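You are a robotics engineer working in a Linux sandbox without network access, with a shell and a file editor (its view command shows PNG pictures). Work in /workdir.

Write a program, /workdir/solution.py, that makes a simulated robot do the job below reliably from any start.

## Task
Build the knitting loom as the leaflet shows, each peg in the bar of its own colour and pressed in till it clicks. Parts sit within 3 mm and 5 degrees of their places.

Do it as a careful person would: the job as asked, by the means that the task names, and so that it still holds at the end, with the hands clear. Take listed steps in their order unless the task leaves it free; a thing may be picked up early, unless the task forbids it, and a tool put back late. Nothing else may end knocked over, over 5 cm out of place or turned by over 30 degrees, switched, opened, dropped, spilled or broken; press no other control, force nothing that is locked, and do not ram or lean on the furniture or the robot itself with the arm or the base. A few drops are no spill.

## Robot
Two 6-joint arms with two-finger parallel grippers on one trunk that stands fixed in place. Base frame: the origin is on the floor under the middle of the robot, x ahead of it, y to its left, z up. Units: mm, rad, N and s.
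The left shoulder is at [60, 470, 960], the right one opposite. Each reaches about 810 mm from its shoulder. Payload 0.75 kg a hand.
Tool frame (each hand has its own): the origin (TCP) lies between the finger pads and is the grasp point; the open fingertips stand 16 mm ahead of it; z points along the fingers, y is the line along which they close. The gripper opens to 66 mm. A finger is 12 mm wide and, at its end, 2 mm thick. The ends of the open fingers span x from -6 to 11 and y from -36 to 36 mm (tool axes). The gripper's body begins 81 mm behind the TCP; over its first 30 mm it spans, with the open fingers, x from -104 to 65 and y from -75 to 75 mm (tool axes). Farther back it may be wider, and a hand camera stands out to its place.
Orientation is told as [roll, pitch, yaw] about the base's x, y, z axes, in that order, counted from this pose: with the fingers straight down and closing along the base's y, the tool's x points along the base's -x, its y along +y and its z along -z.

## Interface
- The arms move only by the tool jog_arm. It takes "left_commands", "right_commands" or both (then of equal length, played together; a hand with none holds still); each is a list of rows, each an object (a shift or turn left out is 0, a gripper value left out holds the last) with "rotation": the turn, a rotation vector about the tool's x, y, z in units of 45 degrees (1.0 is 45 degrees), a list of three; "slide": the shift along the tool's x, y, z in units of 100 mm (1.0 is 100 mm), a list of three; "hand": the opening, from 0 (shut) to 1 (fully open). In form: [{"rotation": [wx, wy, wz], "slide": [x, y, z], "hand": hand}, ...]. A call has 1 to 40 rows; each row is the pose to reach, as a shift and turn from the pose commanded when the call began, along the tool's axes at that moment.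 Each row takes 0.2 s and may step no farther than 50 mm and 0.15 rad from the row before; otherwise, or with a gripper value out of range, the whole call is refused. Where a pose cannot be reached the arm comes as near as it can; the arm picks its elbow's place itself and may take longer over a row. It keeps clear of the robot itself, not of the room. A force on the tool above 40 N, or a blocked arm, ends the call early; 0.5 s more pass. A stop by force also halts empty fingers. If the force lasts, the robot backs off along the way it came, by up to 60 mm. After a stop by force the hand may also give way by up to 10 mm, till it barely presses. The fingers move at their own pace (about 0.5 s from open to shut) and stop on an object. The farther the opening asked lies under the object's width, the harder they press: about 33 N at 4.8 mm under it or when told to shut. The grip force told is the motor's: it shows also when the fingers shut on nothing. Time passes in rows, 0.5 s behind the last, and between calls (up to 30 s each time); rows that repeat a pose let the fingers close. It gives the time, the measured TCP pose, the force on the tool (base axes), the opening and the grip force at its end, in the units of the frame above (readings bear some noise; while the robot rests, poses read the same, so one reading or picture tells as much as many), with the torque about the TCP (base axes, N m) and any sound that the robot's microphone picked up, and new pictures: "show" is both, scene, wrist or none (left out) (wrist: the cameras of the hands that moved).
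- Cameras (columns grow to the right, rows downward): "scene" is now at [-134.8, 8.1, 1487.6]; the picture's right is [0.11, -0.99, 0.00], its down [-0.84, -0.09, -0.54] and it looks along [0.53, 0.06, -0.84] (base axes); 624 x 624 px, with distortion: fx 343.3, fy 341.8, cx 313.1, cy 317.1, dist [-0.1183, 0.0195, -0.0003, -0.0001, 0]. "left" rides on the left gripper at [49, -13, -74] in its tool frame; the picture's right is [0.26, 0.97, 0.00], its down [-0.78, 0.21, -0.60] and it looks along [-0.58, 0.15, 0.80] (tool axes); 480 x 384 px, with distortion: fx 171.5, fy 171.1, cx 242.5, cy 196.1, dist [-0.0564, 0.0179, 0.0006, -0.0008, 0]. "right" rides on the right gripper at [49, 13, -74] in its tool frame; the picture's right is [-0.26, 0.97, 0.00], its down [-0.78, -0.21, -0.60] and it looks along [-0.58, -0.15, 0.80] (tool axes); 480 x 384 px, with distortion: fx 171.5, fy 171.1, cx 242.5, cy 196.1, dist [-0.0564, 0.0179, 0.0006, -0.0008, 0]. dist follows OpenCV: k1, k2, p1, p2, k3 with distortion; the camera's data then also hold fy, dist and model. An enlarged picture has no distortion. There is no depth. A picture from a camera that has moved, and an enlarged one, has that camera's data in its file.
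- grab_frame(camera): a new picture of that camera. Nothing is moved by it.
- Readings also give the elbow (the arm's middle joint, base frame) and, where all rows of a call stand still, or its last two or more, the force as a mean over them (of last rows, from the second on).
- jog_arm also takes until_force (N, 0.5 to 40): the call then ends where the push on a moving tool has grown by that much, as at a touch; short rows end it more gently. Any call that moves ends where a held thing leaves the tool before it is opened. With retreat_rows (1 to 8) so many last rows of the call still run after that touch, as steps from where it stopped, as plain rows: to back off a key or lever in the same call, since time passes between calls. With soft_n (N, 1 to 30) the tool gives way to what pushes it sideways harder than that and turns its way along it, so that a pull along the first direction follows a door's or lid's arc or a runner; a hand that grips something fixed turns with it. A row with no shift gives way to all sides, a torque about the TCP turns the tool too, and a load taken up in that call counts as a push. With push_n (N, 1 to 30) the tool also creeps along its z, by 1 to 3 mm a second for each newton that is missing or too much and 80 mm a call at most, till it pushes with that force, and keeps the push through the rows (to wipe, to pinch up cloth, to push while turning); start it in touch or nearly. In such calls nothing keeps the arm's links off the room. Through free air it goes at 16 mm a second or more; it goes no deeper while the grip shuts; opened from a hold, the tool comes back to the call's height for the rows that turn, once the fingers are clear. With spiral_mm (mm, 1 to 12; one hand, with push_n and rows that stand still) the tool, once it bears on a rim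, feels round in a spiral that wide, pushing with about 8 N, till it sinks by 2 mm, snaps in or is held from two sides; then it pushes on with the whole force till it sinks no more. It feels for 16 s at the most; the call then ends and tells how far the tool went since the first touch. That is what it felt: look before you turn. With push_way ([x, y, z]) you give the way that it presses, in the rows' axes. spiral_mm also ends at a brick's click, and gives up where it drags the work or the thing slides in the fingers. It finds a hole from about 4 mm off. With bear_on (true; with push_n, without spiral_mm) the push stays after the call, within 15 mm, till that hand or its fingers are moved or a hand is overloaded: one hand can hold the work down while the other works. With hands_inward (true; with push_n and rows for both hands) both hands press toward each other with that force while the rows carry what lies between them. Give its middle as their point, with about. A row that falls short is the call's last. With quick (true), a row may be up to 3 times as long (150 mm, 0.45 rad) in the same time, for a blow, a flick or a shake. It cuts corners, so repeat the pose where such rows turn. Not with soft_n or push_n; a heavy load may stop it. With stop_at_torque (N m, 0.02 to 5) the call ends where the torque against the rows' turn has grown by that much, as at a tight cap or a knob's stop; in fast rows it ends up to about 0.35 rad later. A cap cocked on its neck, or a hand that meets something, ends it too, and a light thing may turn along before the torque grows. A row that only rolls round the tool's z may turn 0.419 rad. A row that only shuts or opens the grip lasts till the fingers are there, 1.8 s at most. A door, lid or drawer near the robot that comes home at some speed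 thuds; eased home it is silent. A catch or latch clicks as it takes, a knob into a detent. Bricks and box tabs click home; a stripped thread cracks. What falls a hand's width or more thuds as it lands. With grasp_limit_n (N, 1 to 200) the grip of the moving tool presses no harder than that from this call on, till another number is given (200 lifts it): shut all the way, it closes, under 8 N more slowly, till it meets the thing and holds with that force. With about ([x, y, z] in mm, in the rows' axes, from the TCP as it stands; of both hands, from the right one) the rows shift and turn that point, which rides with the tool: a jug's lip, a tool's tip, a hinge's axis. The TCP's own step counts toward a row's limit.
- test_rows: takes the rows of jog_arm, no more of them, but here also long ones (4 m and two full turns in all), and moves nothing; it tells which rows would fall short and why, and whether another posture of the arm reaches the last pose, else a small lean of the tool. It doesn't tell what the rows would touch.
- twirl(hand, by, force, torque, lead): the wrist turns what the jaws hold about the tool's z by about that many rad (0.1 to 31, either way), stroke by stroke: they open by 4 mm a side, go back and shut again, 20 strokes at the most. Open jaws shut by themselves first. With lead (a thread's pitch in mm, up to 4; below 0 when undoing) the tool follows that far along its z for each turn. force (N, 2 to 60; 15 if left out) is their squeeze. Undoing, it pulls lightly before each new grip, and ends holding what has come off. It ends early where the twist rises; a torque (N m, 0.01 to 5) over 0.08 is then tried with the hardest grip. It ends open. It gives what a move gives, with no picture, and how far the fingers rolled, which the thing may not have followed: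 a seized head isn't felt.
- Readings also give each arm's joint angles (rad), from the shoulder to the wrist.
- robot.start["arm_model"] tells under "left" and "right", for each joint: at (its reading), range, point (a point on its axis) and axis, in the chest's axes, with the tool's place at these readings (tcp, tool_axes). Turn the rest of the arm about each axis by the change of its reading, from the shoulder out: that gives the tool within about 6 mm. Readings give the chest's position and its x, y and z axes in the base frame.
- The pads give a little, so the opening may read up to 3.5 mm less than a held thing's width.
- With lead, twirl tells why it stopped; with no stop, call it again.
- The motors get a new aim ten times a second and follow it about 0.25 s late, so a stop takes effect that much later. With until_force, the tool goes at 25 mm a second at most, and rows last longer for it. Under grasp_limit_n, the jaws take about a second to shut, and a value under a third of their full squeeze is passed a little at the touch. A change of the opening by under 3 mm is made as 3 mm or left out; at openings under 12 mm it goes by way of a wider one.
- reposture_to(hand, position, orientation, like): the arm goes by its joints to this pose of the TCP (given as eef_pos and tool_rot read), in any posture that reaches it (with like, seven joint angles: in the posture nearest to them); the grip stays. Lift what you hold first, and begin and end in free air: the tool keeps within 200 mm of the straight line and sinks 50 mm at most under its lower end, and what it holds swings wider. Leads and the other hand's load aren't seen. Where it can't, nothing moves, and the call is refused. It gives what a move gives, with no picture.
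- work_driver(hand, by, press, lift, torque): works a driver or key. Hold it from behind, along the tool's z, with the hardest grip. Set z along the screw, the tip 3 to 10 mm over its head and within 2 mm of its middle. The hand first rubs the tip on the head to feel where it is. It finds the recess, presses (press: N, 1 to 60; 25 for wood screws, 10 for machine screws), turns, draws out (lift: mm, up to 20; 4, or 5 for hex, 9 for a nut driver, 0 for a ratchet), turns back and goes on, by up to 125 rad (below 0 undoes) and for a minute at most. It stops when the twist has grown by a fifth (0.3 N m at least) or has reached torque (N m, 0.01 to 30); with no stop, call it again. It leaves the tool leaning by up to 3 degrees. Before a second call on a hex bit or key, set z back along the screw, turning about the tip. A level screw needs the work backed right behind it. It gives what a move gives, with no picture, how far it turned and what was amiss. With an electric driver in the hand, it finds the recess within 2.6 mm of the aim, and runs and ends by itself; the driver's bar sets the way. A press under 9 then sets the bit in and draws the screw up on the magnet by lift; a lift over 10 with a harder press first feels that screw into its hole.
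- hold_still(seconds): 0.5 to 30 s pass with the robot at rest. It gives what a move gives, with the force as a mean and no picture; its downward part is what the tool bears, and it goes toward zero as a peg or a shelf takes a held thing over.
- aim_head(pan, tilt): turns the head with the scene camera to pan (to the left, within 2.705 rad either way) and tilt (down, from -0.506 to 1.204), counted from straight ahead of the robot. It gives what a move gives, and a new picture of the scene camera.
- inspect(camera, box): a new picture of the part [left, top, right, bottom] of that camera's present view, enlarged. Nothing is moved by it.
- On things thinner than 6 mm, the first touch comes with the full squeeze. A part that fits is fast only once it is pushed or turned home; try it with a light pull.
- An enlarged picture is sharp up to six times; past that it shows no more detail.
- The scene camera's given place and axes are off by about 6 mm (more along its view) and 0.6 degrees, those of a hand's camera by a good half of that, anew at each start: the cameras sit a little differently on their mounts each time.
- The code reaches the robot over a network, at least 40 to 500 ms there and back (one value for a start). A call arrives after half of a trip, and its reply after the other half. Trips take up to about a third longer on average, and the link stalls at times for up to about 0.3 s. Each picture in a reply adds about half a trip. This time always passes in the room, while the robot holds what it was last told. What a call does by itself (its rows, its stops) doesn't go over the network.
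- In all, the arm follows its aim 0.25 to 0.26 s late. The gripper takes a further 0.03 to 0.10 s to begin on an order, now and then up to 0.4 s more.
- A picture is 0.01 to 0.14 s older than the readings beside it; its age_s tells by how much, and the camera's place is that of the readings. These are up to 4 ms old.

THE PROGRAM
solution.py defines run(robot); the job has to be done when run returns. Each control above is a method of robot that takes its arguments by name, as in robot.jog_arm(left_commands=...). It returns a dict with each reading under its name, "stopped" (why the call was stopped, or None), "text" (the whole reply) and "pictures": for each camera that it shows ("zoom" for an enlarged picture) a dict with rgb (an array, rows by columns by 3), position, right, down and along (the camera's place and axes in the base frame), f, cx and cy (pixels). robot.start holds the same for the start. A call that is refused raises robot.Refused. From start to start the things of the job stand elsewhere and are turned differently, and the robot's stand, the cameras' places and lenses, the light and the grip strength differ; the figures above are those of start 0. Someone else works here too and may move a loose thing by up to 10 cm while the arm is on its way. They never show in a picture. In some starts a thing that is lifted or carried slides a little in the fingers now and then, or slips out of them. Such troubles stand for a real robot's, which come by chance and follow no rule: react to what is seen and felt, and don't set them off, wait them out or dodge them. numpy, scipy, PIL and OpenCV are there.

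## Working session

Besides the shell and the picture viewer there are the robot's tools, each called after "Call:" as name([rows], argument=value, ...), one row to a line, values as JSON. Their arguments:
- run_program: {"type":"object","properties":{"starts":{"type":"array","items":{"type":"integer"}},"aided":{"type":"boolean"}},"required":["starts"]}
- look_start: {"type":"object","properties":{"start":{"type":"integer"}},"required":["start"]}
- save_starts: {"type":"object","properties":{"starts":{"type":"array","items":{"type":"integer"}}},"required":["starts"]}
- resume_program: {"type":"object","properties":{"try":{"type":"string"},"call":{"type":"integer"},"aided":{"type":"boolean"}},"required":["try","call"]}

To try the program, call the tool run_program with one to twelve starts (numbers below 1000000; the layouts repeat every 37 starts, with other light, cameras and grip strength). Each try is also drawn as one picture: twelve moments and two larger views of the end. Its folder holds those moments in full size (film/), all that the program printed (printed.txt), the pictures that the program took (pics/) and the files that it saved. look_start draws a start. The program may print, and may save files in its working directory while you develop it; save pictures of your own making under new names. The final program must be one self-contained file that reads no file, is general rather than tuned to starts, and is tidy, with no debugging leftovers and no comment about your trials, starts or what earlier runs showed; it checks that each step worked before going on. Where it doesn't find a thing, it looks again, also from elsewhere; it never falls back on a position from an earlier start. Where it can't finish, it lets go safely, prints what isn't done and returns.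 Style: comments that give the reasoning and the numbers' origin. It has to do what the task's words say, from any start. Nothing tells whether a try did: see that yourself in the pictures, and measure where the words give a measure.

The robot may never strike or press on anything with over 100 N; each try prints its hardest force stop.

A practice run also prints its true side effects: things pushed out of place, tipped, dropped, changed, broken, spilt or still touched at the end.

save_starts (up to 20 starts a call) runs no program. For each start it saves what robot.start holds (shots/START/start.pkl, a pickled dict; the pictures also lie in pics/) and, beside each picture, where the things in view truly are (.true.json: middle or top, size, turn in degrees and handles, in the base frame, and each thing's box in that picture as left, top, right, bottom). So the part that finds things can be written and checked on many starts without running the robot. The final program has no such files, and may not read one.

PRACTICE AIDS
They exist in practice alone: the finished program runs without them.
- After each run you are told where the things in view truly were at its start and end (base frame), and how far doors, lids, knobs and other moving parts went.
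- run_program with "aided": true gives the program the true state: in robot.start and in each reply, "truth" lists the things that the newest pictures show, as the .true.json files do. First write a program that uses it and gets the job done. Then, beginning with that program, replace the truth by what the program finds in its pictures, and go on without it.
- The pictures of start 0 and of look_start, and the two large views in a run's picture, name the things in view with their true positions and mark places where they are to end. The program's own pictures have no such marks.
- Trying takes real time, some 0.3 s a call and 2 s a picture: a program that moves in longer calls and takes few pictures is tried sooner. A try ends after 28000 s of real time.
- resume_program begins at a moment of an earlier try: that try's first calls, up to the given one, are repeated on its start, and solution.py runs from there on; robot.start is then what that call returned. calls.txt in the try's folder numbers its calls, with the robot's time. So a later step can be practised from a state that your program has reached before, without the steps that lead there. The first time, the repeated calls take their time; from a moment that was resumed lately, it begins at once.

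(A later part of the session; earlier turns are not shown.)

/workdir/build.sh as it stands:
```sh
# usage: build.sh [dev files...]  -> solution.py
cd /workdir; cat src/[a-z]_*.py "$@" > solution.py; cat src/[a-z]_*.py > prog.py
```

```bash
cd /workdir && cat src/f_plan.py
```

```text
# ---------------------------------------------------------------- planning
# The leaflet, seen from above: teal and pink lie 90 mm apart, and with teal on the left
# (+y), yellow crosses them at the near end and purple at the far one.

HALF = SPAN / 2
PLACES = {TEAL: shift(0, HALF, 0), PINK: shift(0, -HALF, 0),
          YELLOW: pose(turn(UP * np.pi / 2), (-HALF, 0, 0)),
          PURPLE: pose(turn(UP * np.pi / 2), (HALF, 0, 0))}
# Its panels 4 to 6, as (the peg's colour, the bar on top there, x, y).
PEG_PANELS = (
    [(colour, bar, x, y) for colour, y in ((PINK, -HALF), (TEAL, HALF))
     for bar, x in ((YELLOW, -HALF), (PURPLE, HALF))],
    [(colour, colour, x, y) for colour, y in ((PINK, -HALF), (TEAL, HALF)) for x in HOLES[1:3]],
    [(colour, colour, x, y) for colour, x in ((PURPLE, HALF), (YELLOW, -HALF)) for y in HOLES[1:3]])
HALF_TURN = pose(turn(UP * np.pi))
NOTCHES = np.array([(-HALF, 0, BAR_HEIGHT / 2), (HALF, 0, BAR_HEIGHT / 2)])
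BAR_OPENING = 32.0                          # 6 mm beside a bar
PEG_OPENING, PEG_RELEASE = 21.0, 17.5       # 4 and 2 mm beside a peg's head
FINGERS_AT_BAR = FingerShape(BAR_OPENING).surface()
FINGERS_AT_PEG = FingerShape(PEG_OPENING).surface()
FINGERS_AT_HOLE = np.vstack([FingerShape(opening).surface() for opening in (8.6, PEG_RELEASE)])
FINGERS_WIDE = FingerShape(FULL_OPENING).surface()
# What a bar takes up of the table, with the open fingers at its middle.
FOOTPRINT = np.array([(x, y, 9) for x in np.linspace(-66, 66, 9) for y in (-10, 10)]
                     + [(x, y, 9) for x in (-8, 8) for y in (-22, 22)], float)
LOOM_FOOTPRINT = np.vstack([apply(place, FOOTPRINT) for place in PLACES.values()])


def crowding(room):
    """Cost of passing this close to something; the hand arrives within about 1.5 mm."""
    return (max(4.0 - room, 0) / 1.2) ** 2


def beyond(poses, hand, radius, scale):
    """Cost of lying farther than radius from the hand's shoulder."""
    reach = np.linalg.norm(poses[:, :2, 3] - hand.arm.shoulder[:2], axis=1)
    return (np.maximum(reach - radius, 0) / scale) ** 2


def spots(bench, footprint, yaws):
    """Poses on a grid at which the footprint lies well on the bare table and clear of the
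    rack, with its points for each."""
    poses = np.array([flat(x, y, yaw) for x in range(280, 640, 12) for y in range(-80, 320, 12)
                      for yaw in yaws])
    points = np.einsum("nij,kj->nki", poses[:, :3, :3], footprint) + poses[:, None, :3, 3]
    fine = (bench.room_on_table(points).min(1) > 18) & (bench.rack.distance(points).min(1) > 22)
    # The leaflet rises on the left; the gripper's body clears it where the bars lie.
    fine &= poses[:, 1, 3] < max(bar.middle[1] for bar in bench.bars.values()) + 35
    if not fine.any():
        raise Trouble("no free place on the table")
    return poses[fine], points[fine]


def choose_site(bench):
    """Where to build: near the shoulder of the arm that reaches the rack, and square to it,
    as the fingers then pass between the pegs. Bars that lie there must be moved first."""
    poses, points = spots(bench, LOOM_FOOTPRINT, np.arange(-4, 5) * 0.15)
    hand = min(bench.hands, key=lambda hand: max(
        np.linalg.norm(peg.middle - hand.arm.shoulder) for peg in bench.pegs))
    askew = heading(poses[:, :3, 0].T) - heading((poses[:, :3, 3] - hand.arm.shoulder).T)
    cost = beyond(poses, hand, 540, 45) + beyond(poses, bench.hands[0], 500, 30)
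    cost += (wrap(askew, np.pi / 2) / 0.4) ** 2
    cost += (np.maximum(40 - bench.room_on_table(points).min(1), 0) / 25) ** 2
    for i, colour in enumerate(PLACES):
        if i:
            cost += bench.bars[colour].distance(points[:, :i * len(FOOTPRINT)]).min(1) < 12
    return poses[cost.argmin()]


def bar_landing(bench, hand, bar, grasp, place):
    """A bar is the same from both ends: (cost, the half turn or none) for laying it down."""
    def cost(flip):
        turned = wrap(heading((place @ flip)[:3, 0]) - heading(bar.T[:3, 0]))
        room = bench.room(apply(place @ flip @ grasp, FINGERS_AT_BAR), [bar])
        return hand.strain(place @ flip @ grasp) + (turned / 1.2) ** 2 + crowding(room + 1)
    return min(((cost(flip), flip) for flip in (np.eye(4), HALF_TURN)), key=lambda option: option[0])


def choose_aside(bench, hand, site):
    """A free place for the held bar: close by, off the site and easy to reach again."""
    bar = hand.held
    poses, points = spots(bench, FOOTPRINT, heading(bar.T[:3, 0]) + np.arange(-3, 4) * 0.45)
    others = [other for other in bench.bars.values() if other is not bar]
    others += [Part(bar.shape, site @ place) for place in PLACES.values()]
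    room = np.min([other.distance(points).min(1) for other in others], 0)
    cost = (np.maximum(22 - room, 0) / 4) ** 2 + np.linalg.norm(poses[:, :3, 3] - bar.middle, axis=1) / 100
    cost += abs(wrap(heading(poses[:, :3, 0].T) - heading(bar.T[:3, 0]))) + beyond(poses, hand, 530, 25)
    likely = cost.argsort()[:80]
    return poses[min(likely, key=lambda i: cost[i] + bar_landing(
        bench, hand, bar, inverse(hand.grip), poses[i])[0])]


def bar_grasp(yaw, pitch, roll, along, fingers):
    """The tool in a bar's frame, the fingers astride it and their tips 4 mm above the table."""
    R = turn(UP * yaw) @ turn([roll, 0, 0]) @ tool_turn(0, pitch)
    T = pose(R, (along, 0, 0) - R @ (PAD + (6 * pitch, 0, 0)))
    return shift((4 - apply(T, fingers)[:, 2].min()) * UP) @ T


def choose_bar_grasp(bench, bar, place):
    """(hand, grasp, is it square). From straight above where the arm reaches, else leaning
    along the bar. A bar that is too far for that is pinched askew, which turns it towards
    the arm; such a grip serves only to fetch it nearer."""
    best = np.inf, None, None, None
    for skew, roll, pitch, along, hand, way in product(
            (0, -0.3, 0.3, -0.55, 0.55, -0.8, 0.8), (0, -0.1, 0.1), (0, 0.15, 0.3, 0.45, 0.58, 0.7),
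            (0, -12, 12, -25, 25), bench.hands, (0, np.pi)):
        square = not (skew or roll or abs(along) > 12 or pitch > 0.5)
        cost = (pitch / 0.3) ** 2 + (skew / 0.45) ** 2 + (roll / 0.1) ** 2 + (along / 20) ** 2
        cost += (0 if square else 5) + bench.whim()
        if cost < best[0]:
            fingers = FINGERS_AT_BAR if square else FINGERS_WIDE
            grasp = bar_grasp(way + skew, pitch, roll, along, fingers)
            cost += hand.strain(bar.T @ grasp)
        if cost < best[0]:
            cost += crowding(bench.room(apply(bar.T @ grasp, fingers)) + 1)
            if square and place is not None:
                cost += bar_landing(bench, hand, bar, grasp, place)[0]
        if cost < best[0]:
            best = cost, hand, grasp, square
    if best[1] is None:
        raise Trouble(f"the {bar.name} is out of reach")
    return best[1:]


def peg_grasp(at, yaw, tilt):
    """The tool at a peg that stands with its tip at this point. The pads take the shaft
    just under the head, and the tilt lets the camera see the pin."""
    R = tool_turn(yaw, tilt)
    return pose(R, at + 35.5 * UP - R @ (4.0, 0.0, 6.0))


def choose_yaw(bench, hand, tool_at, at, peg, fingers):
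    """(cost, yaw) for the pose tool_at(yaw) at a peg's place: room for the fingers, a free
    view of the place, and as nearly in the arm's own plane as that allows."""
    best, ahead = (np.inf, None), heading(at - hand.arm.shoulder)
    near = [other for other in bench.pegs if other is not peg and np.linalg.norm(other.T[:3, 3] - at) < 80]
    for off in sorted(np.arange(-10, 11) * 0.09, key=abs):
        T = tool_at(ahead + off)
        cost = (off / 0.45) ** 2 + hand.strain(T) + bench.whim()
        if cost < best[0]:
            eye, points = (T @ hand.camera)[:3, 3], at + np.outer((15, 20, 25), UP)
            cost += 0.3 * sum(hidden_by(other, eye, points).sum() for other in near)
            cost += crowding(bench.room(apply(T, fingers), [peg]))
            best = min(best, (cost, ahead + off))
    return best


def choose_peg(bench, pegs, hole, busy):
    """(hand, peg, (yaw, tilt)) for filling a hole. The tilt taken at the rack stays at the
    hole, and the hand that is at work is preferred."""
    best = np.inf, None, None, None
    for hand, tilt in product(bench.hands, (0.55, 0.45, 0.65, 0.35, 0.72)):
        there = ((tilt - 0.52) / 0.15) ** 2 + 1.5 * (hand is not busy) + bench.whim()
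        if there < best[0]:
            there += choose_yaw(bench, hand, lambda yaw: peg_grasp(hole, yaw, tilt), hole, None,
                                FINGERS_AT_HOLE)[0]
        for peg in pegs:
            if there < best[0]:
                at = peg.T[:3, 3]
                cost, yaw = choose_yaw(bench, hand, lambda yaw: peg_grasp(at, yaw, tilt), at, peg,
                                       FINGERS_AT_PEG)
                if there + cost < best[0]:
                    best = there + cost, hand, peg, (yaw, tilt)
    if best[1] is None:
        raise Trouble("no peg of the right colour within reach")
    return best[1:]
```

```bash
cd /workdir && cat src/g_build.py
```

```text
# ---------------------------------------------------------------- the job

def around(point, reach, low, high):
    """Corners of a box for an enlarged picture."""
    return point + np.array(list(product((-reach, reach), (-reach, reach), (low, high))))


class Builder:
    def __init__(self, robot):
        self.bench, self.head = Bench(), Head(robot)
        self.hands = self.bench.hands = [Hand(robot, side) for side in ("left", "right")]
        self.troubles = Trouble, robot.Refused
        self.site, self.busy = None, None
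        self.joined = []                        # the colours of the bars that are in place
        self.placed, self.clicked = {}, set()   # the pegs by their holes; the holes that are done

    def holder(self):
        return next((hand for hand in self.hands if hand.held), None)

    # ------------------------------------------------------------ moving

    def park(self, hand):
        """High and to the side: out of the head camera's view and of the other arm's way."""
        rest = pose(FINGERS_DOWN, (230, np.sign(hand.arm.shoulder[1]) * 330, 1130))
        if np.linalg.norm(hand.pose[:3, 3] - rest[:3, 3]) > 60:
            hand.travel(shift(max(900 - hand.pose[2, 3], 0) * UP) @ hand.pose, rest)
        if hand.held:
            hand.held.T = hand.pose @ hand.grip

    def get_clear(self, hand):
        """From wherever a step ended. Fingers that have shut on nothing have lost their load."""
        if hand.order == 0:
            hand.set_opening(0)
            if hand.held and hand.opening < 4:
                print(f"The {hand.held.name} has slipped out of the fingers.")
                hand.held = None
            if not hand.held:
                hand.set_opening(min(hand.opening + 12, FULL_OPENING))
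        if hand.pose[2, 3] < TABLE + 70:
            hand.rise(45)
        self.park(hand)

    def calibrate(self, hand):
        """The black fingertips show only against something light, so several places are tried."""
        side = np.sign(hand.arm.shoulder[1])
        for x, y, yaw in ((230, 330, 0), (330, 180, -0.5), (400, 120, 0), (330, 150, -1.0)):
            hand.travel(pose(tool_turn(side * yaw, 0), (x, side * y, 1130)), opening=FULL_OPENING)
            if hand.find_fingers():
                return self.park(hand)
        raise Trouble("cannot see the fingertips")

    def move_over(self, hand, goal, focus, opening=None):
        """To 45 mm above the goal, low but clear of all that stands on the way, and looks."""
        if self.busy not in (hand, None):
            self.park(self.busy)
        self.busy = hand
        if not hand.located:
            hand.travel(shift(120 * UP) @ goal, opening=opening)
            self.bench.locate(hand)
        start, end = hand.pose, shift(45 * UP) @ goal
        hanging = 45 if hand.held in self.bench.pegs else 25
        safe = self.bench.height_over(start[:3, 3], end[:3, 3], 90) + hanging + 12
        hand.travel(*[shift(max(safe - T[2, 3], 0) * UP) @ T for T in (start, end)], opening=opening)
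        hand.come_down_to(end)
        self.bench.observe(hand, focus)
        hand.learn_lag(1.0)

    def miss(self, hand, goal):
        """(sideways, height, angle) by which the hand, or what it holds, is off its goal."""
        points = [PAD]
        if hand.held:
            points = apply(hand.grip, [(0, 0, 0)] if hand.held in self.bench.pegs else NOTCHES)
        off = apply(hand.pose, points) - apply(goal, points)
        return (np.hypot(*off.T[:2]).max(), off[:, 2].max(),
                np.linalg.norm(difference(hand.pose, goal)[3:]))

    def settle(self, hand, goal, height, tolerance, look):
        """Comes down to a height over goal() and looks, till the hand stands plumb over it."""
        for attempt in range(10):
            hand.come_down_to(shift(height * UP) @ goal())
            look()
            hand.learn_lag(0.5)
            sideways, above, angle = self.miss(hand, goal())
            allowed = tolerance * (1 + 0.12 * attempt)
            if sideways < allowed and abs(above - height) < 2 + allowed and angle < 0.03 + allowed / 100:
                return above
        raise Trouble("the hand does not settle")

    def still_there(self, part, before):
        """A grasp that was chosen for another place is void."""
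        change = difference(part.T, before)
        if np.linalg.norm(change[:3]) > 12 or abs(change[5]) > 0.2 and part not in self.bench.pegs:
            raise Trouble(f"the {part.name} has been moved")

    def take(self, hand, part, least, most):
        hand.set_opening(0)
        if not least < hand.opening < most:
            raise Trouble(f"no grip on the {part.name}")
        hand.held, hand.grip, part.host = part, inverse(hand.pose) @ part.T, None

    def let_go(self, hand, opening, T, host=None):
        hand.held.T, hand.held.host, hand.held = T, host, None
        hand.set_opening(opening)

    # ------------------------------------------------------------ looking round

    def survey(self):
        """With the arms out of the way, the head camera finds where everything is, and so
        how far the job has come."""
        bench, head = self.bench, self.head
        for hand in self.hands:
            self.get_clear(hand)
        if not self.placed:
            for bar in bench.bars.values():
                bar.host = None         # till a peg pins them, each may have moved by itself
        for pan in (0.1, -0.1, 0.3):
            head.aim(pan)
            view = head.look([(x, y, TABLE) for x in (230, 720) for y in (-170, 330)])
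            if (bench.table is not None or bench.discover(view)) and bench.review(head, view):
                break
        else:
            raise Trouble("cannot find all the parts")
        if bench.table is None:
            bench.map_table(view)
        if self.site is None or bench.rack.distance(apply(self.site, LOOM_FOOTPRINT)).min() < 8:
            self.site = choose_site(bench)
        if self.joined:
            bench.match(head, head.look(around(self.frame()[:3, 3], 70, 0, 50)), [], CLOSE_LOOK)
        if not self.placed:
            self.check_bars()
        self.check_pegs()

    def check_bars(self):
        """Pink must lie where the notches of a cross bar still find it. A cross bar that lies
        in its notches proves as much at its own end."""
        crossed = [colour for colour in (YELLOW, PURPLE) if self.off_place(colour) < 2.2]
        allowed = (1.4, 1.4 if self.bench.doubt else 2.2, np.inf)[len(crossed)]
        self.joined = [TEAL] if crossed or self.off_place(TEAL) < 8 else []
        if self.joined and self.off_place(PINK) < allowed:
            self.joined += [PINK] + crossed
        for colour in self.joined[1:]:
            self.bench.bars[colour].host = self.bench.bars[TEAL]

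    def check_pegs(self):
        """A peg that has not clicked stands 4 mm higher than one that is home."""
        for hole, peg in self.placed.items():
            proud = peg.T[2, 3] - self.seat(hole)[2]
            if shows(peg) and proud < 1.5:
                self.clicked.add(hole)
            elif shows(peg) and proud > 3.0:
                self.clicked.discard(hole)

    # ------------------------------------------------------------ the bars

    def frame(self):
        """The loom's pose: teal sets it, whichever way round that bar lies."""
        teal = self.bench.bars[TEAL].T
        return (teal if teal[:3, 0] @ self.site[:3, 0] > 0 else teal @ HALF_TURN) @ inverse(PLACES[TEAL])

    def place_of(self, colour):
        """The cross bars go where the notches really are."""
        place = (self.site if colour == TEAL else self.frame()) @ PLACES[colour]
        if colour in (TEAL, PINK):
            return place
        ends = [min(apply(self.bench.bars[under].T, NOTCHES),
                    key=lambda notch: np.linalg.norm(notch - place[:3, 3])) for under in (PINK, TEAL)]
        return flat(*np.mean(ends, 0)[:2], heading(ends[1] - ends[0]))

    def off_place(self, colour):
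        """Lengthwise counts half: that only skews the square, within the notches' play."""
        here = apply(inverse(self.place_of(colour)) @ self.bench.bars[colour].T, NOTCHES)
        return min(np.linalg.norm((ends - NOTCHES) * (0.5, 1, 1), axis=1).max()
                   for ends in (here, here[::-1]))

    def pick_bar(self, bar, place):
        """Gives the hand, and whether its grip is square enough for laying the bar exactly."""
        hand, grasp, square = choose_bar_grasp(self.bench, bar, place)
        planned = bar.T

        def look():
            self.bench.observe(hand, [bar], look=CLOSE_LOOK)
            self.still_there(bar, planned)
        self.move_over(hand, bar.T @ grasp, [bar], BAR_OPENING if square else FULL_OPENING)
        self.still_there(bar, planned)
        hand.lower(self.settle(hand, lambda: bar.T @ grasp, 22, 2.0, look))
        look()
        self.take(hand, bar, 15, 34)
        hand.rise(35)
        # The pads centre the bar and turn it square to themselves, or part of the way.
        across = hand.grip[:3, 1] * np.sign(hand.grip[1, 1])
        askew = unit(np.cross(across, (0, 1, 0))) * np.arccos(min(across[1], 1))
        grips = [about_pads(turn(askew * share)) @ hand.grip for share in (1, 0.7, 0.4, 0)]
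        self.bench.seek_held(hand, hand.look(), grips)
        return hand, square

    def lay_bar(self, hand, place, guides):
        """Lays the held bar at place(), which is reckoned from the guides."""
        bar, crossing = hand.held, len(guides) > 1
        flip = bar_landing(self.bench, hand, bar, inverse(hand.grip), place())[1]
        goal = lambda: place() @ flip @ inverse(hand.grip)
        # The fingers hide all but the guide that lies under the camera.
        eye = (goal() @ hand.camera)[:3, 3]
        focus = sorted(guides, key=lambda guide: np.linalg.norm(guide.middle - eye))[:1]
        look = lambda: self.bench.observe(hand, focus, look=CLOSE_LOOK)
        # The way down, as (height, miss allowed). Crossing bars may clash at their corners
        # below 18 mm; at 9 the notches engage, and their chamfers take up 1.5 mm. The last
        # stage stops short of the table, as a blocked arm pushes outward.
        stages = ((12.5, 1.0), (5, 2.5), (0.3, 3.0)) if crossing else ((0.8, 0.9 if guides else 4.0),)
        self.move_over(hand, goal(), focus)
        blocked = 0
        for attempt in range(6):
            above = self.settle(hand, goal, 22 if crossing else 6, 0.8 if guides else 2.5, look)
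            for stage, (height, allowed) in enumerate(stages):
                hand.lower(above - height, (goal() - hand.pose)[:2, 3] * (stage == 0))
                look()
                sideways, above, _ = self.miss(hand, goal())
                if above > height + 2.5 or sideways > allowed * (1 + 0.12 * attempt):
                    break
            else:
                self.let_go(hand, BAR_OPENING, flat(*bar.T[:2, 3], heading(bar.T[:3, 0])))
                return hand.rise(40)
            hand.rise(20 if crossing else 6)
            blocked += stage > 0
            if blocked > 1:
                break
        raise Trouble(f"the {bar.name} does not go into its place")

    def add_bar(self, colour):
        """One move towards having this bar in its place."""
        bars, hand, square = self.bench.bars, self.holder(), True
        bar, footprint = bars[colour], apply(self.place_of(colour), FOOTPRINT)
        in_the_way = [other for other in bars.values() if other is not bar
                      and other.colour not in self.joined and other.distance(footprint).min() < 12]
        if not hand:
            hand, square = (self.pick_bar(in_the_way[-1], None) if in_the_way
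                            else self.pick_bar(bar, self.place_of(colour)))
        if hand.held is bar and square and not in_the_way:
            self.lay_bar(hand, lambda: self.place_of(colour), [bars[guide] for guide in self.joined[:2]])
        else:
            aside = choose_aside(self.bench, hand, self.site)
            self.lay_bar(hand, lambda: aside, [])

    # ------------------------------------------------------------ the pegs

    def seat(self, hole):
        """Where the tip of a peg is when it is home in this hole."""
        tips = apply(self.bench.bars[hole[1]].T, [(x, 0, BAR_HEIGHT - PIN) for x in HOLES])
        return tips[np.linalg.norm(tips - apply(self.frame(), (*hole[2:], 0)), axis=1).argmin()]

    def grip_peg(self, pegs, hole):
        """Takes hold of the handiest of these standing pegs; gives the hand."""
        hand, peg, (yaw, tilt) = choose_peg(self.bench, pegs, self.seat(hole), self.busy)
        goal = lambda: peg_grasp(peg.T[:3, 3], yaw, tilt)
        planned = peg.T

        def look():
            self.bench.observe(hand, [peg], around(peg.T[:3, 3], 30, 14, 55))
            self.still_there(peg, planned)
        self.move_over(hand, goal(), [peg.root], PEG_OPENING)
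        self.still_there(peg, planned)
        hand.lower(self.settle(hand, goal, 26, 1.2, look))
        look()
        self.take(hand, peg, 6, 13)
        hand.grip[1, 3] -= apply(hand.grip, 35 * UP)[1]
        return hand

    def pick_peg(self, hole):
        hand = self.grip_peg([peg for peg in self.bench.pegs
                              if peg.colour == hole[0] and peg.host is self.bench.rack], hole)
        hand.rise(50)
        self.bench.observe(hand, [], around(apply(hand.pose @ hand.grip, (0, 0, 0)), 15, 0, 50))
        return hand

    def set_peg(self, hand, hole):
        peg, loom = hand.held, self.bench.bars[TEAL]

        def tool_at(yaw):
            """The tool when the peg, as it now sits in the fingers, stands in its hole."""
            axis = hand.grip[:3, 2]
            R = tool_turn(yaw, np.arctan2(-axis[0], -axis[2]))
            R = turn(np.cross(R @ axis, UP)) @ R
            return pose(R, self.seat(hole) - R @ hand.grip[:3, 3])
        yaw = choose_yaw(self.bench, hand, tool_at, self.seat(hole), peg, FINGERS_AT_HOLE)[1]
        goal = lambda: tool_at(yaw)
        close = lambda: around(self.seat(hole), 28, 5, 50)
        look = lambda: self.bench.observe(hand, [loom], close())
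        self.move_over(hand, shift(PIN * UP) @ goal(), [loom])
        self.settle(hand, goal, PIN + 18, 4.0, look)
        for _ in range(5):
            above = self.settle(hand, goal, PIN + 5, 0.7, look)
            home = shift(-above * UP) @ hand.command
            heard = hand.lower(above - 5)
            self.bench.match(hand, hand.look(close()), [loom], CLOSE_LOOK)
            if self.miss(hand, goal())[1] < PIN - 2:
                return self.press_peg(hand, hole, home, heard)
            hand.rise(15)
        raise Trouble(f"the {peg.name} does not find its hole")

    def press_peg(self, hand, hole, home, heard=""):
        """The pin resists over its last 4 mm and clicks at 12 to 15 N."""
        peg = hand.held
        for force in (16, 23, 30):
            if "snap" not in heard:
                heard += hand.press(home, force, self.seat(hole))
        self.placed[hole] = peg
        if "snap" in heard:
            self.clicked.add(hole)
        hand.send([home] * 3, speed=10.0, may_stop=True)
        self.let_go(hand, PEG_RELEASE, shift(self.seat(hole)), self.bench.bars[hole[1]])
        hand.rise(45)
        if hole not in self.clicked:
            raise Trouble(f"the {peg.name} did not click")

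    def add_peg(self, holes):
        """The far holes first, so that no peg stands between the camera and a hole."""
        hand = self.holder()
        holes = [hole for hole in holes if not hand or hole[0] == hand.held.colour] or holes
        hole = max(holes, key=lambda hole: np.linalg.norm(self.seat(hole) - self.hands[1].arm.shoulder))
        if hole in self.placed:
            hand = self.grip_peg([self.placed[hole]], hole)
            self.press_peg(hand, hole, shift(-4 * UP) @ hand.command)
        else:
            self.set_peg(hand or self.pick_peg(hole), hole)

    # ------------------------------------------------------------ step by step

    def bars_left(self):
        return [colour for colour in PLACES if colour not in self.joined]

    def holes_left(self, panels=PEG_PANELS):
        return [hole for panel in panels for hole in panel if hole not in self.clicked]

    def step(self):
        """Does the next thing that the leaflet asks for. True if the head is to check it:
        a peg is heard to click, but a bar is not, and the finished loom gets a last look."""
        if self.bars_left():
            self.add_bar(self.bars_left()[0])
            return True
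        self.add_peg(next(filter(None, (self.holes_left([panel]) for panel in PEG_PANELS))))
        return not self.holes_left()

    def work(self, check=True):
        """Sixteen steps build the loom; the rest are for clearing the site and for troubles."""
        for _ in range(45):
            try:
                for hand in self.hands:
                    if not hand.calibrated:
                        self.calibrate(hand)
                if check:
                    self.survey()
                    if not self.bars_left() and not self.holes_left():
                        return True
                check, self.bench.doubt = self.step(), 0.0
            except self.troubles as trouble:
                print(f"Looking again: {trouble}.")
                check, self.bench.doubt = True, 2.0
                for hand in self.hands:
                    hand.located = False
        return False

    def give_up(self):
        """Sets down what is still held on a free spot, clears the hands and tells what is left."""
        for hand in self.hands:
            try:
                self.get_clear(hand)
                if hand.held:
                    spot = choose_aside(self.bench, hand, self.site)
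                    goal = spot @ bar_landing(self.bench, hand, hand.held, inverse(hand.grip), spot)[1]
                    hand.travel(shift(100 * UP) @ goal @ inverse(hand.grip))
                    hand.come_down_to(goal @ inverse(hand.grip))
                    self.let_go(hand, BAR_OPENING, goal)
                    self.get_clear(hand)
            except self.troubles as trouble:
                print(f"The {hand.side} hand is not clear: {trouble}.")
        print("Not done:", ", ".join([f"the {NAMES[colour]} bar" for colour in self.bars_left()]
                                     + [f"a {NAMES[hole[0]]} peg" for hole in self.holes_left()])
              or "the last check")


def run(robot):
    builder = Builder(robot)
    if builder.work():
        print("The loom is built: four bars joined and twelve pegs clicked in.")
    else:
        builder.give_up()
```

```bash
cd /workdir && cat dbg.py hooks.py resume.sh sl.sh ed.py; ls runs | tail -8
```

```text
import json,glob,os,pickle,time
np.set_printoptions(suppress=True,precision=2,linewidth=170)
def overlay(view,parts,screens=(),sc=1.5,text=''):
    im=cv2.resize(np.clip(view.image,0,255).astype(np.uint8)[:,:,::-1],None,fx=sc,fy=sc,interpolation=cv2.INTER_CUBIC).copy()
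    index,local,pixel,normal,found=find_edges(view,parts,screens,2)
    if len(index):
        T=np.array([p.T for p in parts])[index]; uv=view.project(np.einsum('nij,nj->ni',T[:,:3,:3],local)+T[:,:3,3]); r=dot(uv-pixel,normal)
        for p,e,f in zip(uv,r,found):
            x,y=np.round((p+.5)*sc-.5).astype(int); im[y:y+1+(sc>1.2),x:x+1+(sc>1.2)]=(255,0,0) if f and abs(e)<1 else (0,0,255)
    cv2.putText(im,text,(3,14),0,.45,(0,0,0),3); cv2.putText(im,text,(3,14),0,.45,(255,255,255),1)
    return im
def loadpic(f):
    d=json.load(open(f[:-4]+'.json')); d['rgb']=cv2.imread(f)[:,:,::-1].copy(); return d
def L(*a): print(*a,file=open('log.txt','a'))
S6=np.repeat([1,180/np.pi],3)
class Spy:
    def __init__(s,robot): s._r=robot; s.start=robot.start; s.Refused=robot.Refused; s.n=0; s.seen=set(); s.clock=0; s.truth=None
    def __getattr__(s,name):
        def call(**k):
            s.n+=1; r=getattr(s._r,name)(**k); s.clock=r.get('clock',s.clock); s.truth=r.get('truth',s.truth)
            for l in r['text'].split('\n'):
                if l and not l.startswith(('left','right','chest','clock','head pan','stops so','taken')) and 'it has an f' not in l:
                    key=(name,l[:14])
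                    if name in('inspect','grab_frame','aim_head') and key in s.seen: continue
                    s.seen.add(key); L('   TEXT',s.n,name,l[:230])
            new=set(r)-s.seen; s.seen|=new
            new=[k for k in new if not k.startswith(('left','right','taken')) and 'it has an f' not in k]
            if new and s.n>1: L('   KEYS',{k:str(r[k])[:80] for k in new})
            return r
        return call

N=[0]; SPY=[None]; _match=Bench.match
def match(self,eye,view,focus,look):
    P=self.parts; pre=dict(parts=[(p.name,p.colour,p.T,P.index(p.host) if p.host else -1) for p in P],focus=[P.index(p) for p in focus],look=look,held=[P.index(h.held) if h.held else -1 for h in self.hands],T=view.T,side=getattr(eye,'side',None),
        eye={k:copy.copy(getattr(eye,k)) for k in('reading','error','camera','opening','grip') if hasattr(eye,k)})
    [setattr(p,'tally',0*p.tally) for p in self.parts]; ok=_match(self,eye,view,focus,look); N[0]+=1
    parts=self.standing()+([eye.held] if eye.held else []); tag={FIRST_LOOK:'FIRST',AFTER_TRAVEL:'wide',CLOSE_LOOK:'close'}.get(look,'other')
    odd=[p for p in self.standing() if p not in self.pegs and seen(p)>=60 and support(p)<.4 and p not in focus]
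    f=lambda ps:' '.join('%s %d:%.2f'%(p.name.replace(' ','')[:7]+p.name[-3:-2],seen(*self.group(p)),support(*self.group(p))) for p in ps)
    L(f' v{N[0]:03d} c{SPY[0].n}',getattr(eye,'side','head')[0],tag,'z' if view.focal[0]>200 else 'w','OK' if ok else 'NO',(eye.error*S6).round(1),f(focus if hasattr(eye,'side') else [p for p in parts if not p.host]),('ODD '+f(odd)) if odd and ok else '',
      ('grip %s %s'%(eye.grip[:3,3].round(1),(eye.grip[:3,2]*57.3).round(0))) if eye.held else '')
    cv2.imwrite(f'v{N[0]:03d}.jpg',overlay(view,parts,[eye.fingers()] if hasattr(eye,'side') else [],1.5 if hasattr(eye,'side') else 1,f'{N[0]} {tag} {ok}'),[1,80])
    pickle.dump(dict(pre=pre,ok=ok,call=SPY[0].n,T=view.T,gain=eye.gain,parts=[(p.name,p.colour,p.T,p in focus,p is eye.held) for p in parts],pose=eye.pose,opening=getattr(eye,'opening',0)),open('states.pkl','ab'))
    return ok
Bench.match=match
def logged(cls,name,show=lambda a,r:''):
    fn=getattr(cls,name) if cls else globals()[name]
    def w(*a,**k):
        if cls is Builder and name not in('miss','check_bars','check_pegs','press_peg'): L(f'{name} c{SPY[0].n} t{SPY[0].clock:.0f}',*[x.name if isinstance(x,Part) else x.side if isinstance(x,Hand) else x for x in a[1:] if isinstance(x,(Part,Hand,tuple))])
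        t=time.time(); r=fn(*a,**k); s=show(a,r)
        if s: L('     ',name,s,'(%.1fs)'%(time.time()-t) if time.time()-t>.3 else '')
        return r
    if cls: setattr(cls,name,w)
    else: globals()[name]=w
P3=lambda T:'%.1f %.1f %.1f'%(T[0,3],T[1,3],np.degrees(heading(T[:3,0])))
for n in('survey','pick_bar','lay_bar','pick_peg','set_peg','press_peg','rescue_peg','give_up'):
    if hasattr(Builder,n): logged(Builder,n)
logged(Builder,'miss',lambda a,r:'%.2f h%.1f a%.1f'%(r[0],r[1],r[2]*57.3)+' F%s w%.1f lag%s'%(a[1].force.round(0),a[1].opening,a[1].lag[:3].round(1)))
logged(Bench,'seek',lambda a,r:f'{a[2].name} {r} {P3(a[2].T)} {seen(a[2]):.0f}:{support(a[2]):.2f}')
logged(Bench,'seek_held',lambda a,r:f'{seen(a[1].held):.0f}:{support(a[1].held):.2f} {a[1].grip[:3,3]} x{a[1].grip[:3,0]*57.3} z{a[1].grip[:3,2]*57.3} w{a[1].opening}')
logged(Hand,'find_fingers',lambda a,r:f'{r} {(a[0].camera-a[0].told_camera)[:3,3]} gain {a[0].gain}')
logged(Bench,'locate',lambda a,r:str((a[1].error*S6).round(1)))
logged(Builder,'check_bars',lambda a,r:f'{a[0].joined} '+' '.join('%.2f'%a[0].off_place(c) for c in PLACES))
logged(Builder,'check_pegs',lambda a,r:' '.join('%.1f/%.2f'%(p.T[2,3]-a[0].seat(h)[2],support(p)) for h,p in a[0].placed.items()))
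_print=print
def print(*a,**k):
    if 'file' not in k: L('PRINT',*a)
    _print(*a,**k)
logged(Hand,'press',lambda a,r:f'{a[2]} {r} F{a[0].force}')
logged(None,'choose_site',lambda a,r:P3(r)); logged(None,'choose_aside',lambda a,r:P3(r))
logged(None,'choose_bar_grasp',lambda a,r:f'{r[0].side} {r[1][:3,3]} z{r[1][:3,2]} y{r[1][:3,1]} {r[2]} strain {r[0].strain(a[1].T@r[1]):.1f}')
logged(None,'choose_peg',lambda a,r:f'{r[0].side} {r[1].T[:2,3]} yaw {r[2][0]:.2f} off {r[2][0]-heading(r[1].T[:3,3]-r[0].arm.shoulder):.2f} tilt {r[2][1]}')
import io,base64,zlib,copy
class Pk(pickle.Pickler):
    def persistent_id(s,o):
        if isinstance(o,Spy): return 'spy'
        if isinstance(o,type) and o.__name__ in globals() and globals()[o.__name__] is o and o.__module__==Builder.__module__: return o.__name__
        if isinstance(o,np.ndarray) and o.size>150000: return 'big'
class Upk(pickle.Unpickler):
    def persistent_load(s,k): return SPY[0] if k=='spy' else None if k=='big' else globals()[k]
_step=Builder.step
def step(self):
    f=io.BytesIO(); Pk(f,2).dump(self); os.makedirs('st',exist_ok=True); open('st/%d.z'%SPY[0].n,'wb').write(zlib.compress(f.getvalue())); return _step(self)
Builder.step=step
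_run=run
def run(robot):
    import traceback
    SPY[0]=Spy(robot); t=time.time()
    try:
        if 'RESUME' in globals():
            SPY[0].n=RESUME[0]; b=Upk(io.BytesIO(zlib.decompress(base64.b64decode(RESUME[1])))).load(); b.work(RESUME[2:]==(1,)) or b.give_up()
        else: _run(SPY[0])
    except Exception: L(traceback.format_exc()); print(traceback.format_exc().strip().split('\n')[-1][-120:])
    L('END calls',SPY[0].n,'clock',SPY[0].clock,'real %.0f'%(time.time()-t))
# resume.sh RUN CALL : builds solution.py that goes on from the state saved at that call
cd /workdir; f=$(ls runs/$1*/st/$2.z); echo "RESUME=($2,'$(base64 -w0 $f)')" > /tmp/res.py; sh build.sh dbg.py hooks.py /tmp/res.py
# short log: sl.sh run [from-regex]
cut -c1-${W:-170} /workdir/runs/$1*/log.txt | sed -n "/${2:-.}/,\$p" | grep -v '^  File\|^    [a-z~ ]*[(~^]'
def sub(f,a,b):
    f='/workdir/'+(f if '.' in f else __import__('glob').glob('/workdir/src/'+f+'_*.py')[0][9:])
    s=open(f).read(); assert s.count(a)==1,(f,s.count(a),a); open(f,'w').write(s.replace(a,b))
def between(f,a,z,b):
    "replace from the start of a up to (not including) z"
    f='/workdir/'+(f if '.' in f else __import__('glob').glob('/workdir/src/'+f+'_*.py')[0][9:])
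    s=open(f).read(); assert s.count(a)==1,(f,s.count(a),a); i=s.index(a); j=s.index(z,i+1) if z else len(s); open(f,'w').write(s[:i]+b+s[j:])
026_start18
026_start19
026_start2
026_start5
026_start9
027_start11
028_start11
029_start11
```

```bash
cd /workdir && sh build.sh dbg.py hooks.py && python3 -c "import solution" && grep -c RESUME solution.py
```

```text
2
```

Call:
run_program(starts=[2,11,12,14], aided=true)

```text
start 2: the program ran to its end; ended at 869 s after 274 calls; force stops 0; side effects: none; picture: runs/030_start2/film.png
truly, at the start (base frame, mm): loom bar middle [425.0, 167.0, 749.0], turned 6.0 degrees; loom bar middle [479.0, 81.0, 749.0], turned -3.0 degrees; loom bar middle [357.0, 63.0, 749.0], turned 91.0 degrees; loom bar middle [615.0, 146.0, 749.0], turned 123.0 degrees; loom peg middle [447.0, -72.0, 770.0], turned 72.0 degrees; loom peg middle [550.0, -105.0, 770.0], turned 72.0 degrees; loom peg middle [425.0, -25.0, 770.0], turned 72.0 degrees; loom peg middle [528.0, -58.0, 770.0], turned 72.0 degrees; loom peg middle [493.0, -47.0, 770.0], turned 72.0 degrees; loom peg middle [596.0, -80.0, 770.0], turned 72.0 degrees; loom peg middle [516.0, -94.0, 770.0], turned 72.0 degrees; loom peg middle [584.0, -117.0, 770.0], turned 72.0 degrees; loom peg middle [459.0, -36.0, 770.0], turned 72.0 degrees; loom peg middle [482.0, -83.0, 770.0], turned 72.0 degrees; loom peg middle [562.0, -69.0, 770.0], turned 72.0 degrees; loom peg middle [413.0, -61.0, 770.0], turned 72.0 degrees
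truly, at the end (base frame, mm): loom bar middle [425.0, 167.0, 749.0], turned 6.0 degrees; loom bar middle [479.0, 81.0, 749.0], turned -3.0 degrees; loom bar middle [357.0, 63.0, 749.0], turned 91.0 degrees; loom bar middle [615.0, 146.0, 749.0], turned 123.0 degrees; loom peg middle [447.0, -72.0, 770.0], turned 72.0 degrees; loom peg middle [550.0, -105.0, 770.0], turned 72.0 degrees; loom peg middle [425.0, -25.0, 770.0], turned 72.0 degrees; loom peg middle [528.0, -58.0, 770.0], turned 72.0 degrees; loom peg middle [493.0, -47.0, 770.0], turned 72.0 degrees; loom peg middle [596.0, -80.0, 770.0], turned 72.0 degrees; loom peg middle [516.0, -94.0, 770.0], turned 72.0 degrees; loom peg middle [584.0, -117.0, 770.0], turned 72.0 degrees; loom peg middle [459.0, -36.0, 770.0], turned 72.0 degrees; loom peg middle [482.0, -83.0, 770.0], turned 72.0 degrees; loom peg middle [562.0, -69.0, 770.0], turned 72.0 degrees; loom peg middle [413.0, -61.0, 770.0], turned 72.0 degrees
Looking again: cannot find all the parts.
Looking again: cannot find all the parts.
Looking again: cannot find all the parts.
Looking again: cannot find all the parts.
Looking again: cannot find all the parts.
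Looking again: cannot find all the parts.
Looking again: cannot find all the parts.
Looking again: cannot find all the parts.
Looking again: cannot find all the parts.
Looking again: cannot find all the parts.
Looking again: cannot find all the parts.
Looking again: cannot find all the parts.
Looking again: cannot find all the parts.
Looking again: cannot find all the parts.
Looking again: cannot find all the parts.
Looking again: cannot find all the parts.
Looking again: cannot find all the parts.
Looking again: cannot find all the parts.
Looking again: cannot find all the parts.
Looking again: cannot find all the parts.
Looking again: cannot find all the parts.
Looking again: cannot find all the parts.
Looking again: cannot find all the parts.
Looking again: cannot find all the parts.
Looking again: cannot find all the parts.
Looking again: cannot find all the parts.
Looking again: cannot find all the parts.
Looking again: cannot find all the parts.
Looking again: cannot find all the parts.
Looking again: cannot find all the parts.
Looking again: cannot find all the parts.
Looking again: cannot find all the parts.
Looking again: cannot find all the parts.
Looking again: cannot find all the parts.
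Looking again: cannot find all the parts.
Looking again: cannot find all the parts.
Looking again: cannot find all the parts.
Looking again: cannot find all the parts.
Looking again: cannot find all the parts.
Looking again: cannot find all the parts.
Looking again: cannot find all the parts.
Looking again: cannot find all the parts.
Looking again: cannot find all the parts.
Looking again: cannot find all the parts.
Looking again: cannot find all the parts.
Not done: the teal bar, the pink bar, the yellow bar, the purple bar, a pink peg, a pink peg, a teal peg, a teal peg, a pink peg, a pink peg, a teal peg, a teal peg, a purple peg, a purple peg, a yellow peg, a yellow peg

start 11: the program ran to its end; ended at 947 s after 280 calls; force stops 0; side effects: none; picture: runs/030_start11/film.png
truly, at the start (base frame, mm): loom bar middle [432.0, 172.0, 749.0], turned -6.0 degrees; loom bar middle [484.0, 72.0, 749.0], turned 28.0 degrees; loom bar middle [368.0, 65.0, 749.0], turned 72.0 degrees; loom bar middle [603.0, 138.0, 749.0], turned 107.0 degrees; loom peg middle [356.0, -73.0, 770.0], turned 88.0 degrees; loom peg middle [464.0, -77.0, 770.0], turned 88.0 degrees; loom peg middle [321.0, -34.0, 770.0], turned 88.0 degrees; loom peg middle [429.0, -38.0, 770.0], turned 88.0 degrees; loom peg middle [393.0, -37.0, 770.0], turned 88.0 degrees; loom peg middle [501.0, -40.0, 770.0], turned 88.0 degrees; loom peg middle [428.0, -76.0, 770.0], turned 88.0 degrees; loom peg middle [500.0, -78.0, 770.0], turned 88.0 degrees; loom peg middle [357.0, -35.0, 770.0], turned 88.0 degrees; loom peg middle [392.0, -75.0, 770.0], turned 88.0 degrees; loom peg middle [465.0, -39.0, 770.0], turned 88.0 degrees; loom peg middle [320.0, -72.0, 770.0], turned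 88.0 degrees
truly, at the end (base frame, mm): loom bar middle [432.0, 172.0, 749.0], turned -6.0 degrees; loom bar middle [484.0, 72.0, 749.0], turned 28.0 degrees; loom bar middle [368.0, 65.0, 749.0], turned 72.0 degrees; loom bar middle [603.0, 138.0, 749.0], turned 107.0 degrees; loom peg middle [356.0, -73.0, 770.0], turned 88.0 degrees; loom peg middle [464.0, -77.0, 770.0], turned 88.0 degrees; loom peg middle [321.0, -34.0, 770.0], turned 88.0 degrees; loom peg middle [429.0, -38.0, 770.0], turned 88.0 degrees; loom peg middle [393.0, -37.0, 770.0], turned 88.0 degrees; loom peg middle [501.0, -40.0, 770.0], turned 88.0 degrees; loom peg middle [428.0, -76.0, 770.0], turned 88.0 degrees; loom peg middle [500.0, -78.0, 770.0], turned 88.0 degrees; loom peg middle [357.0, -35.0, 770.0], turned 88.0 degrees; loom peg middle [392.0, -75.0, 770.0], turned 88.0 degrees; loom peg middle [465.0, -39.0, 770.0], turned 88.0 degrees; loom peg middle [320.0, -72.0, 770.0], turned 88.0 degrees
Looking again: cannot find all the parts.
Looking again: cannot find all the parts.
Looking again: cannot find all the parts.
Looking again: cannot find all the parts.
Looking again: cannot find all the parts.
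Looking again: cannot find all the parts.
Looking again: cannot find all the parts.
Looking again: cannot find all the parts.
Looking again: cannot find all the parts.
Looking again: cannot find all the parts.
Looking again: cannot find all the parts.
Looking again: cannot find all the parts.
Looking again: cannot find all the parts.
Looking again: cannot find all the parts.
Looking again: cannot find all the parts.
Looking again: cannot find all the parts.
Looking again: cannot find all the parts.
Looking again: cannot find all the parts.
Looking again: cannot find all the parts.
Looking again: cannot find all the parts.
Looking again: cannot find all the parts.
Looking again: cannot find all the parts.
Looking again: cannot find all the parts.
Looking again: cannot find all the parts.
Looking again: cannot find all the parts.
Looking again: cannot find all the parts.
Looking again: cannot find all the parts.
Looking again: cannot find all the parts.
Looking again: cannot find all the parts.
Looking again: cannot find all the parts.
Looking again: cannot find all the parts.
Looking again: cannot find all the parts.
Looking again: cannot find all the parts.
Looking again: cannot find all the parts.
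Looking again: cannot find all the parts.
Looking again: cannot find all the parts.
Looking again: cannot find all the parts.
Looking again: cannot find all the parts.
Looking again: cannot find all the parts.
Looking again: cannot find all the parts.
Looking again: cannot find all the parts.
Looking again: cannot find all the parts.
Looking again: cannot find all the parts.
Looking again: cannot find all the parts.
Looking again: cannot find all the parts.
Not done: the teal bar, the pink bar, the yellow bar, the purple bar, a pink peg, a pink peg, a teal peg, a teal peg, a pink peg, a pink peg, a teal peg, a teal peg, a purple peg, a purple peg, a yellow peg, a yellow peg

start 12: the program ran to its end; ended at 871 s after 277 calls; force stops 0; side effects: none; picture: runs/030_start12/film.png
truly, at the start (base frame, mm): loom bar middle [462.0, 144.0, 749.0], turned 1.0 degrees; loom bar middle [433.0, 75.0, 749.0], turned 26.0 degrees; loom bar middle [326.0, 46.0, 749.0], turned 76.0 degrees; loom bar middle [617.0, 112.0, 749.0], turned 114.0 degrees; loom peg middle [441.0, -72.0, 770.0], turned 79.0 degrees; loom peg middle [413.0, -28.0, 770.0], turned 79.0 degrees; loom peg middle [519.0, -49.0, 770.0], turned 79.0 degrees; loom peg middle [484.0, -42.0, 770.0], turned 79.0 degrees; loom peg middle [512.0, -86.0, 770.0], turned 79.0 degrees; loom peg middle [583.0, -100.0, 770.0], turned 79.0 degrees; loom peg middle [448.0, -35.0, 770.0], turned 79.0 degrees; loom peg middle [477.0, -79.0, 770.0], turned 79.0 degrees; loom peg middle [406.0, -66.0, 770.0], turned 79.0 degrees; loom leaflet middle [492.0, 325.0, 873.0], turned 6.0 degrees; peg holder middle [498.0, -64.0, 750.0], turned -11.0 degrees
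truly, at the end (base frame, mm): loom bar middle [462.0, 144.0, 749.0], turned 1.0 degrees; loom bar middle [433.0, 75.0, 749.0], turned 26.0 degrees; loom bar middle [326.0, 46.0, 749.0], turned 76.0 degrees; loom bar middle [617.0, 112.0, 749.0], turned 114.0 degrees; loom peg middle [441.0, -72.0, 770.0], turned 79.0 degrees; loom peg middle [547.0, -93.0, 770.0], turned 79.0 degrees; loom peg middle [413.0, -28.0, 770.0], turned 79.0 degrees; loom peg middle [519.0, -49.0, 770.0], turned 79.0 degrees; loom peg middle [484.0, -42.0, 770.0], turned 79.0 degrees; loom peg middle [590.0, -62.0, 770.0], turned 79.0 degrees; loom peg middle [512.0, -86.0, 770.0], turned 79.0 degrees; loom peg middle [583.0, -100.0, 770.0], turned 79.0 degrees; loom peg middle [448.0, -35.0, 770.0], turned 79.0 degrees; loom peg middle [477.0, -79.0, 770.0], turned 79.0 degrees; loom peg middle [554.0, -55.0, 770.0], turned 79.0 degrees; loom peg middle [406.0, -66.0, 770.0], turned 79.0 degrees
Looking again: cannot find all the parts.
Looking again: cannot find all the parts.
Looking again: cannot find all the parts.
Looking again: cannot find all the parts.
Looking again: cannot find all the parts.
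Looking again: cannot find all the parts.
Looking again: cannot find all the parts.
Looking again: cannot find all the parts.
Looking again: cannot find all the parts.
Looking again: cannot find all the parts.
Looking again: cannot find all the parts.
Looking again: cannot find all the parts.
Looking again: cannot find all the parts.
Looking again: cannot find all the parts.
Looking again: cannot find all the parts.
Looking again: cannot find all the parts.
Looking again: cannot find all the parts.
Looking again: cannot find all the parts.
Looking again: cannot find all the parts.
Looking again: cannot find all the parts.
Looking again: cannot find all the parts.
Looking again: cannot find all the parts.
Looking again: cannot find all the parts.
Looking again: cannot find all the parts.
Looking again: cannot find all the parts.
Looking again: cannot find all the parts.
Looking again: cannot find all the parts.
Looking again: cannot find all the parts.
Looking again: cannot find all the parts.
Looking again: cannot find all the parts.
Looking again: cannot find all the parts.
Looking again: cannot find all the parts.
Looking again: cannot find all the parts.
Looking again: cannot find all the parts.
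Looking again: cannot find all the parts.
Looking again: cannot find all the parts.
Looking again: cannot find all the parts.
Looking again: cannot find all the parts.
Looking again: cannot find all the parts.
Looking again: cannot find all the parts.
Looking again: cannot find all the parts.
Looking again: cannot find all the parts.
Looking again: cannot find all the parts.
Looking again: cannot find all the parts.
Looking again: cannot find all the parts.
Not done: the teal bar, the pink bar, the yellow bar, the purple bar, a pink peg, a pink peg, a teal peg, a teal peg, a pink peg, a pink peg, a teal peg, a teal peg, a purple peg, a purple peg, a yellow peg, a yellow peg

start 14: the program ran to its end; ended at 888 s after 277 calls; force stops 0; side effects: none; picture: runs/030_start14/film.png
truly, at the start (base frame, mm): loom bar middle [466.0, 155.0, 749.0], turned -22.0 degrees; loom bar middle [483.0, 83.0, 749.0], turned -1.0 degrees; loom bar middle [325.0, 43.0, 749.0], turned 117.0 degrees; loom bar middle [589.0, 62.0, 749.0], turned 79.0 degrees; loom peg middle [375.0, -116.0, 770.0], turned 96.0 degrees; loom peg middle [482.0, -104.0, 770.0], turned 96.0 degrees; loom peg middle [335.0, -83.0, 770.0], turned 96.0 degrees; loom peg middle [442.0, -71.0, 770.0], turned 96.0 degrees; loom peg middle [407.0, -75.0, 770.0], turned 96.0 degrees; loom peg middle [514.0, -63.0, 770.0], turned 96.0 degrees; loom peg middle [447.0, -108.0, 770.0], turned 96.0 degrees; loom peg middle [518.0, -100.0, 770.0], turned 96.0 degrees; loom peg middle [371.0, -79.0, 770.0], turned 96.0 degrees; loom peg middle [411.0, -112.0, 770.0], turned 96.0 degrees; loom peg middle [478.0, -67.0, 770.0], turned 96.0 degrees; loom peg middle [339.0, -120.0, 770.0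], turned 96.0 degrees
truly, at the end (base frame, mm): loom bar middle [466.0, 155.0, 749.0], turned -22.0 degrees; loom bar middle [483.0, 83.0, 749.0], turned -1.0 degrees; loom bar middle [325.0, 43.0, 749.0], turned 117.0 degrees; loom bar middle [589.0, 62.0, 749.0], turned 79.0 degrees; loom peg middle [375.0, -116.0, 770.0], turned 96.0 degrees; loom peg middle [482.0, -104.0, 770.0], turned 96.0 degrees; loom peg middle [335.0, -83.0, 770.0], turned 96.0 degrees; loom peg middle [442.0, -71.0, 770.0], turned 96.0 degrees; loom peg middle [407.0, -75.0, 770.0], turned 96.0 degrees; loom peg middle [514.0, -63.0, 770.0], turned 96.0 degrees; loom peg middle [447.0, -108.0, 770.0], turned 96.0 degrees; loom peg middle [518.0, -100.0, 770.0], turned 96.0 degrees; loom peg middle [371.0, -79.0, 770.0], turned 96.0 degrees; loom peg middle [411.0, -112.0, 770.0], turned 96.0 degrees; loom peg middle [478.0, -67.0, 770.0], turned 96.0 degrees; loom peg middle [339.0, -120.0, 770.0], turned 96.0 degrees
Looking again: cannot find all the parts.
Looking again: cannot find all the parts.
Looking again: cannot find all the parts.
Looking again: cannot find all the parts.
Looking again: cannot find all the parts.
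Looking again: cannot find all the parts.
Looking again: cannot find all the parts.
Looking again: cannot find all the parts.
Looking again: cannot find all the parts.
Looking again: cannot find all the parts.
Looking again: cannot find all the parts.
Looking again: cannot find all the parts.
Looking again: cannot find all the parts.
Looking again: cannot find all the parts.
Looking again: cannot find all the parts.
Looking again: cannot find all the parts.
Looking again: cannot find all the parts.
Looking again: cannot find all the parts.
Looking again: cannot find all the parts.
Looking again: cannot find all the parts.
Looking again: cannot find all the parts.
Looking again: cannot find all the parts.
Looking again: cannot find all the parts.
Looking again: cannot find all the parts.
Looking again: cannot find all the parts.
Looking again: cannot find all the parts.
Looking again: cannot find all the parts.
Looking again: cannot find all the parts.
Looking again: cannot find all the parts.
Looking again: cannot find all the parts.
Looking again: cannot find all the parts.
Looking again: cannot find all the parts.
Looking again: cannot find all the parts.
Looking again: cannot find all the parts.
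Looking again: cannot find all the parts.
Looking again: cannot find all the parts.
Looking again: cannot find all the parts.
Looking again: cannot find all the parts.
Looking again: cannot find all the parts.
Looking again: cannot find all the parts.
Looking again: cannot find all the parts.
Looking again: cannot find all the parts.
Looking again: cannot find all the parts.
Looking again: cannot find all the parts.
Looking again: cannot find all the parts.
Not done: the teal bar, the pink bar, the yellow bar, the purple bar, a pink peg, a pink peg, a teal peg, a teal peg, a pink peg, a pink peg, a teal peg, a teal peg, a purple peg, a purple peg, a yellow peg, a yellow peg
```

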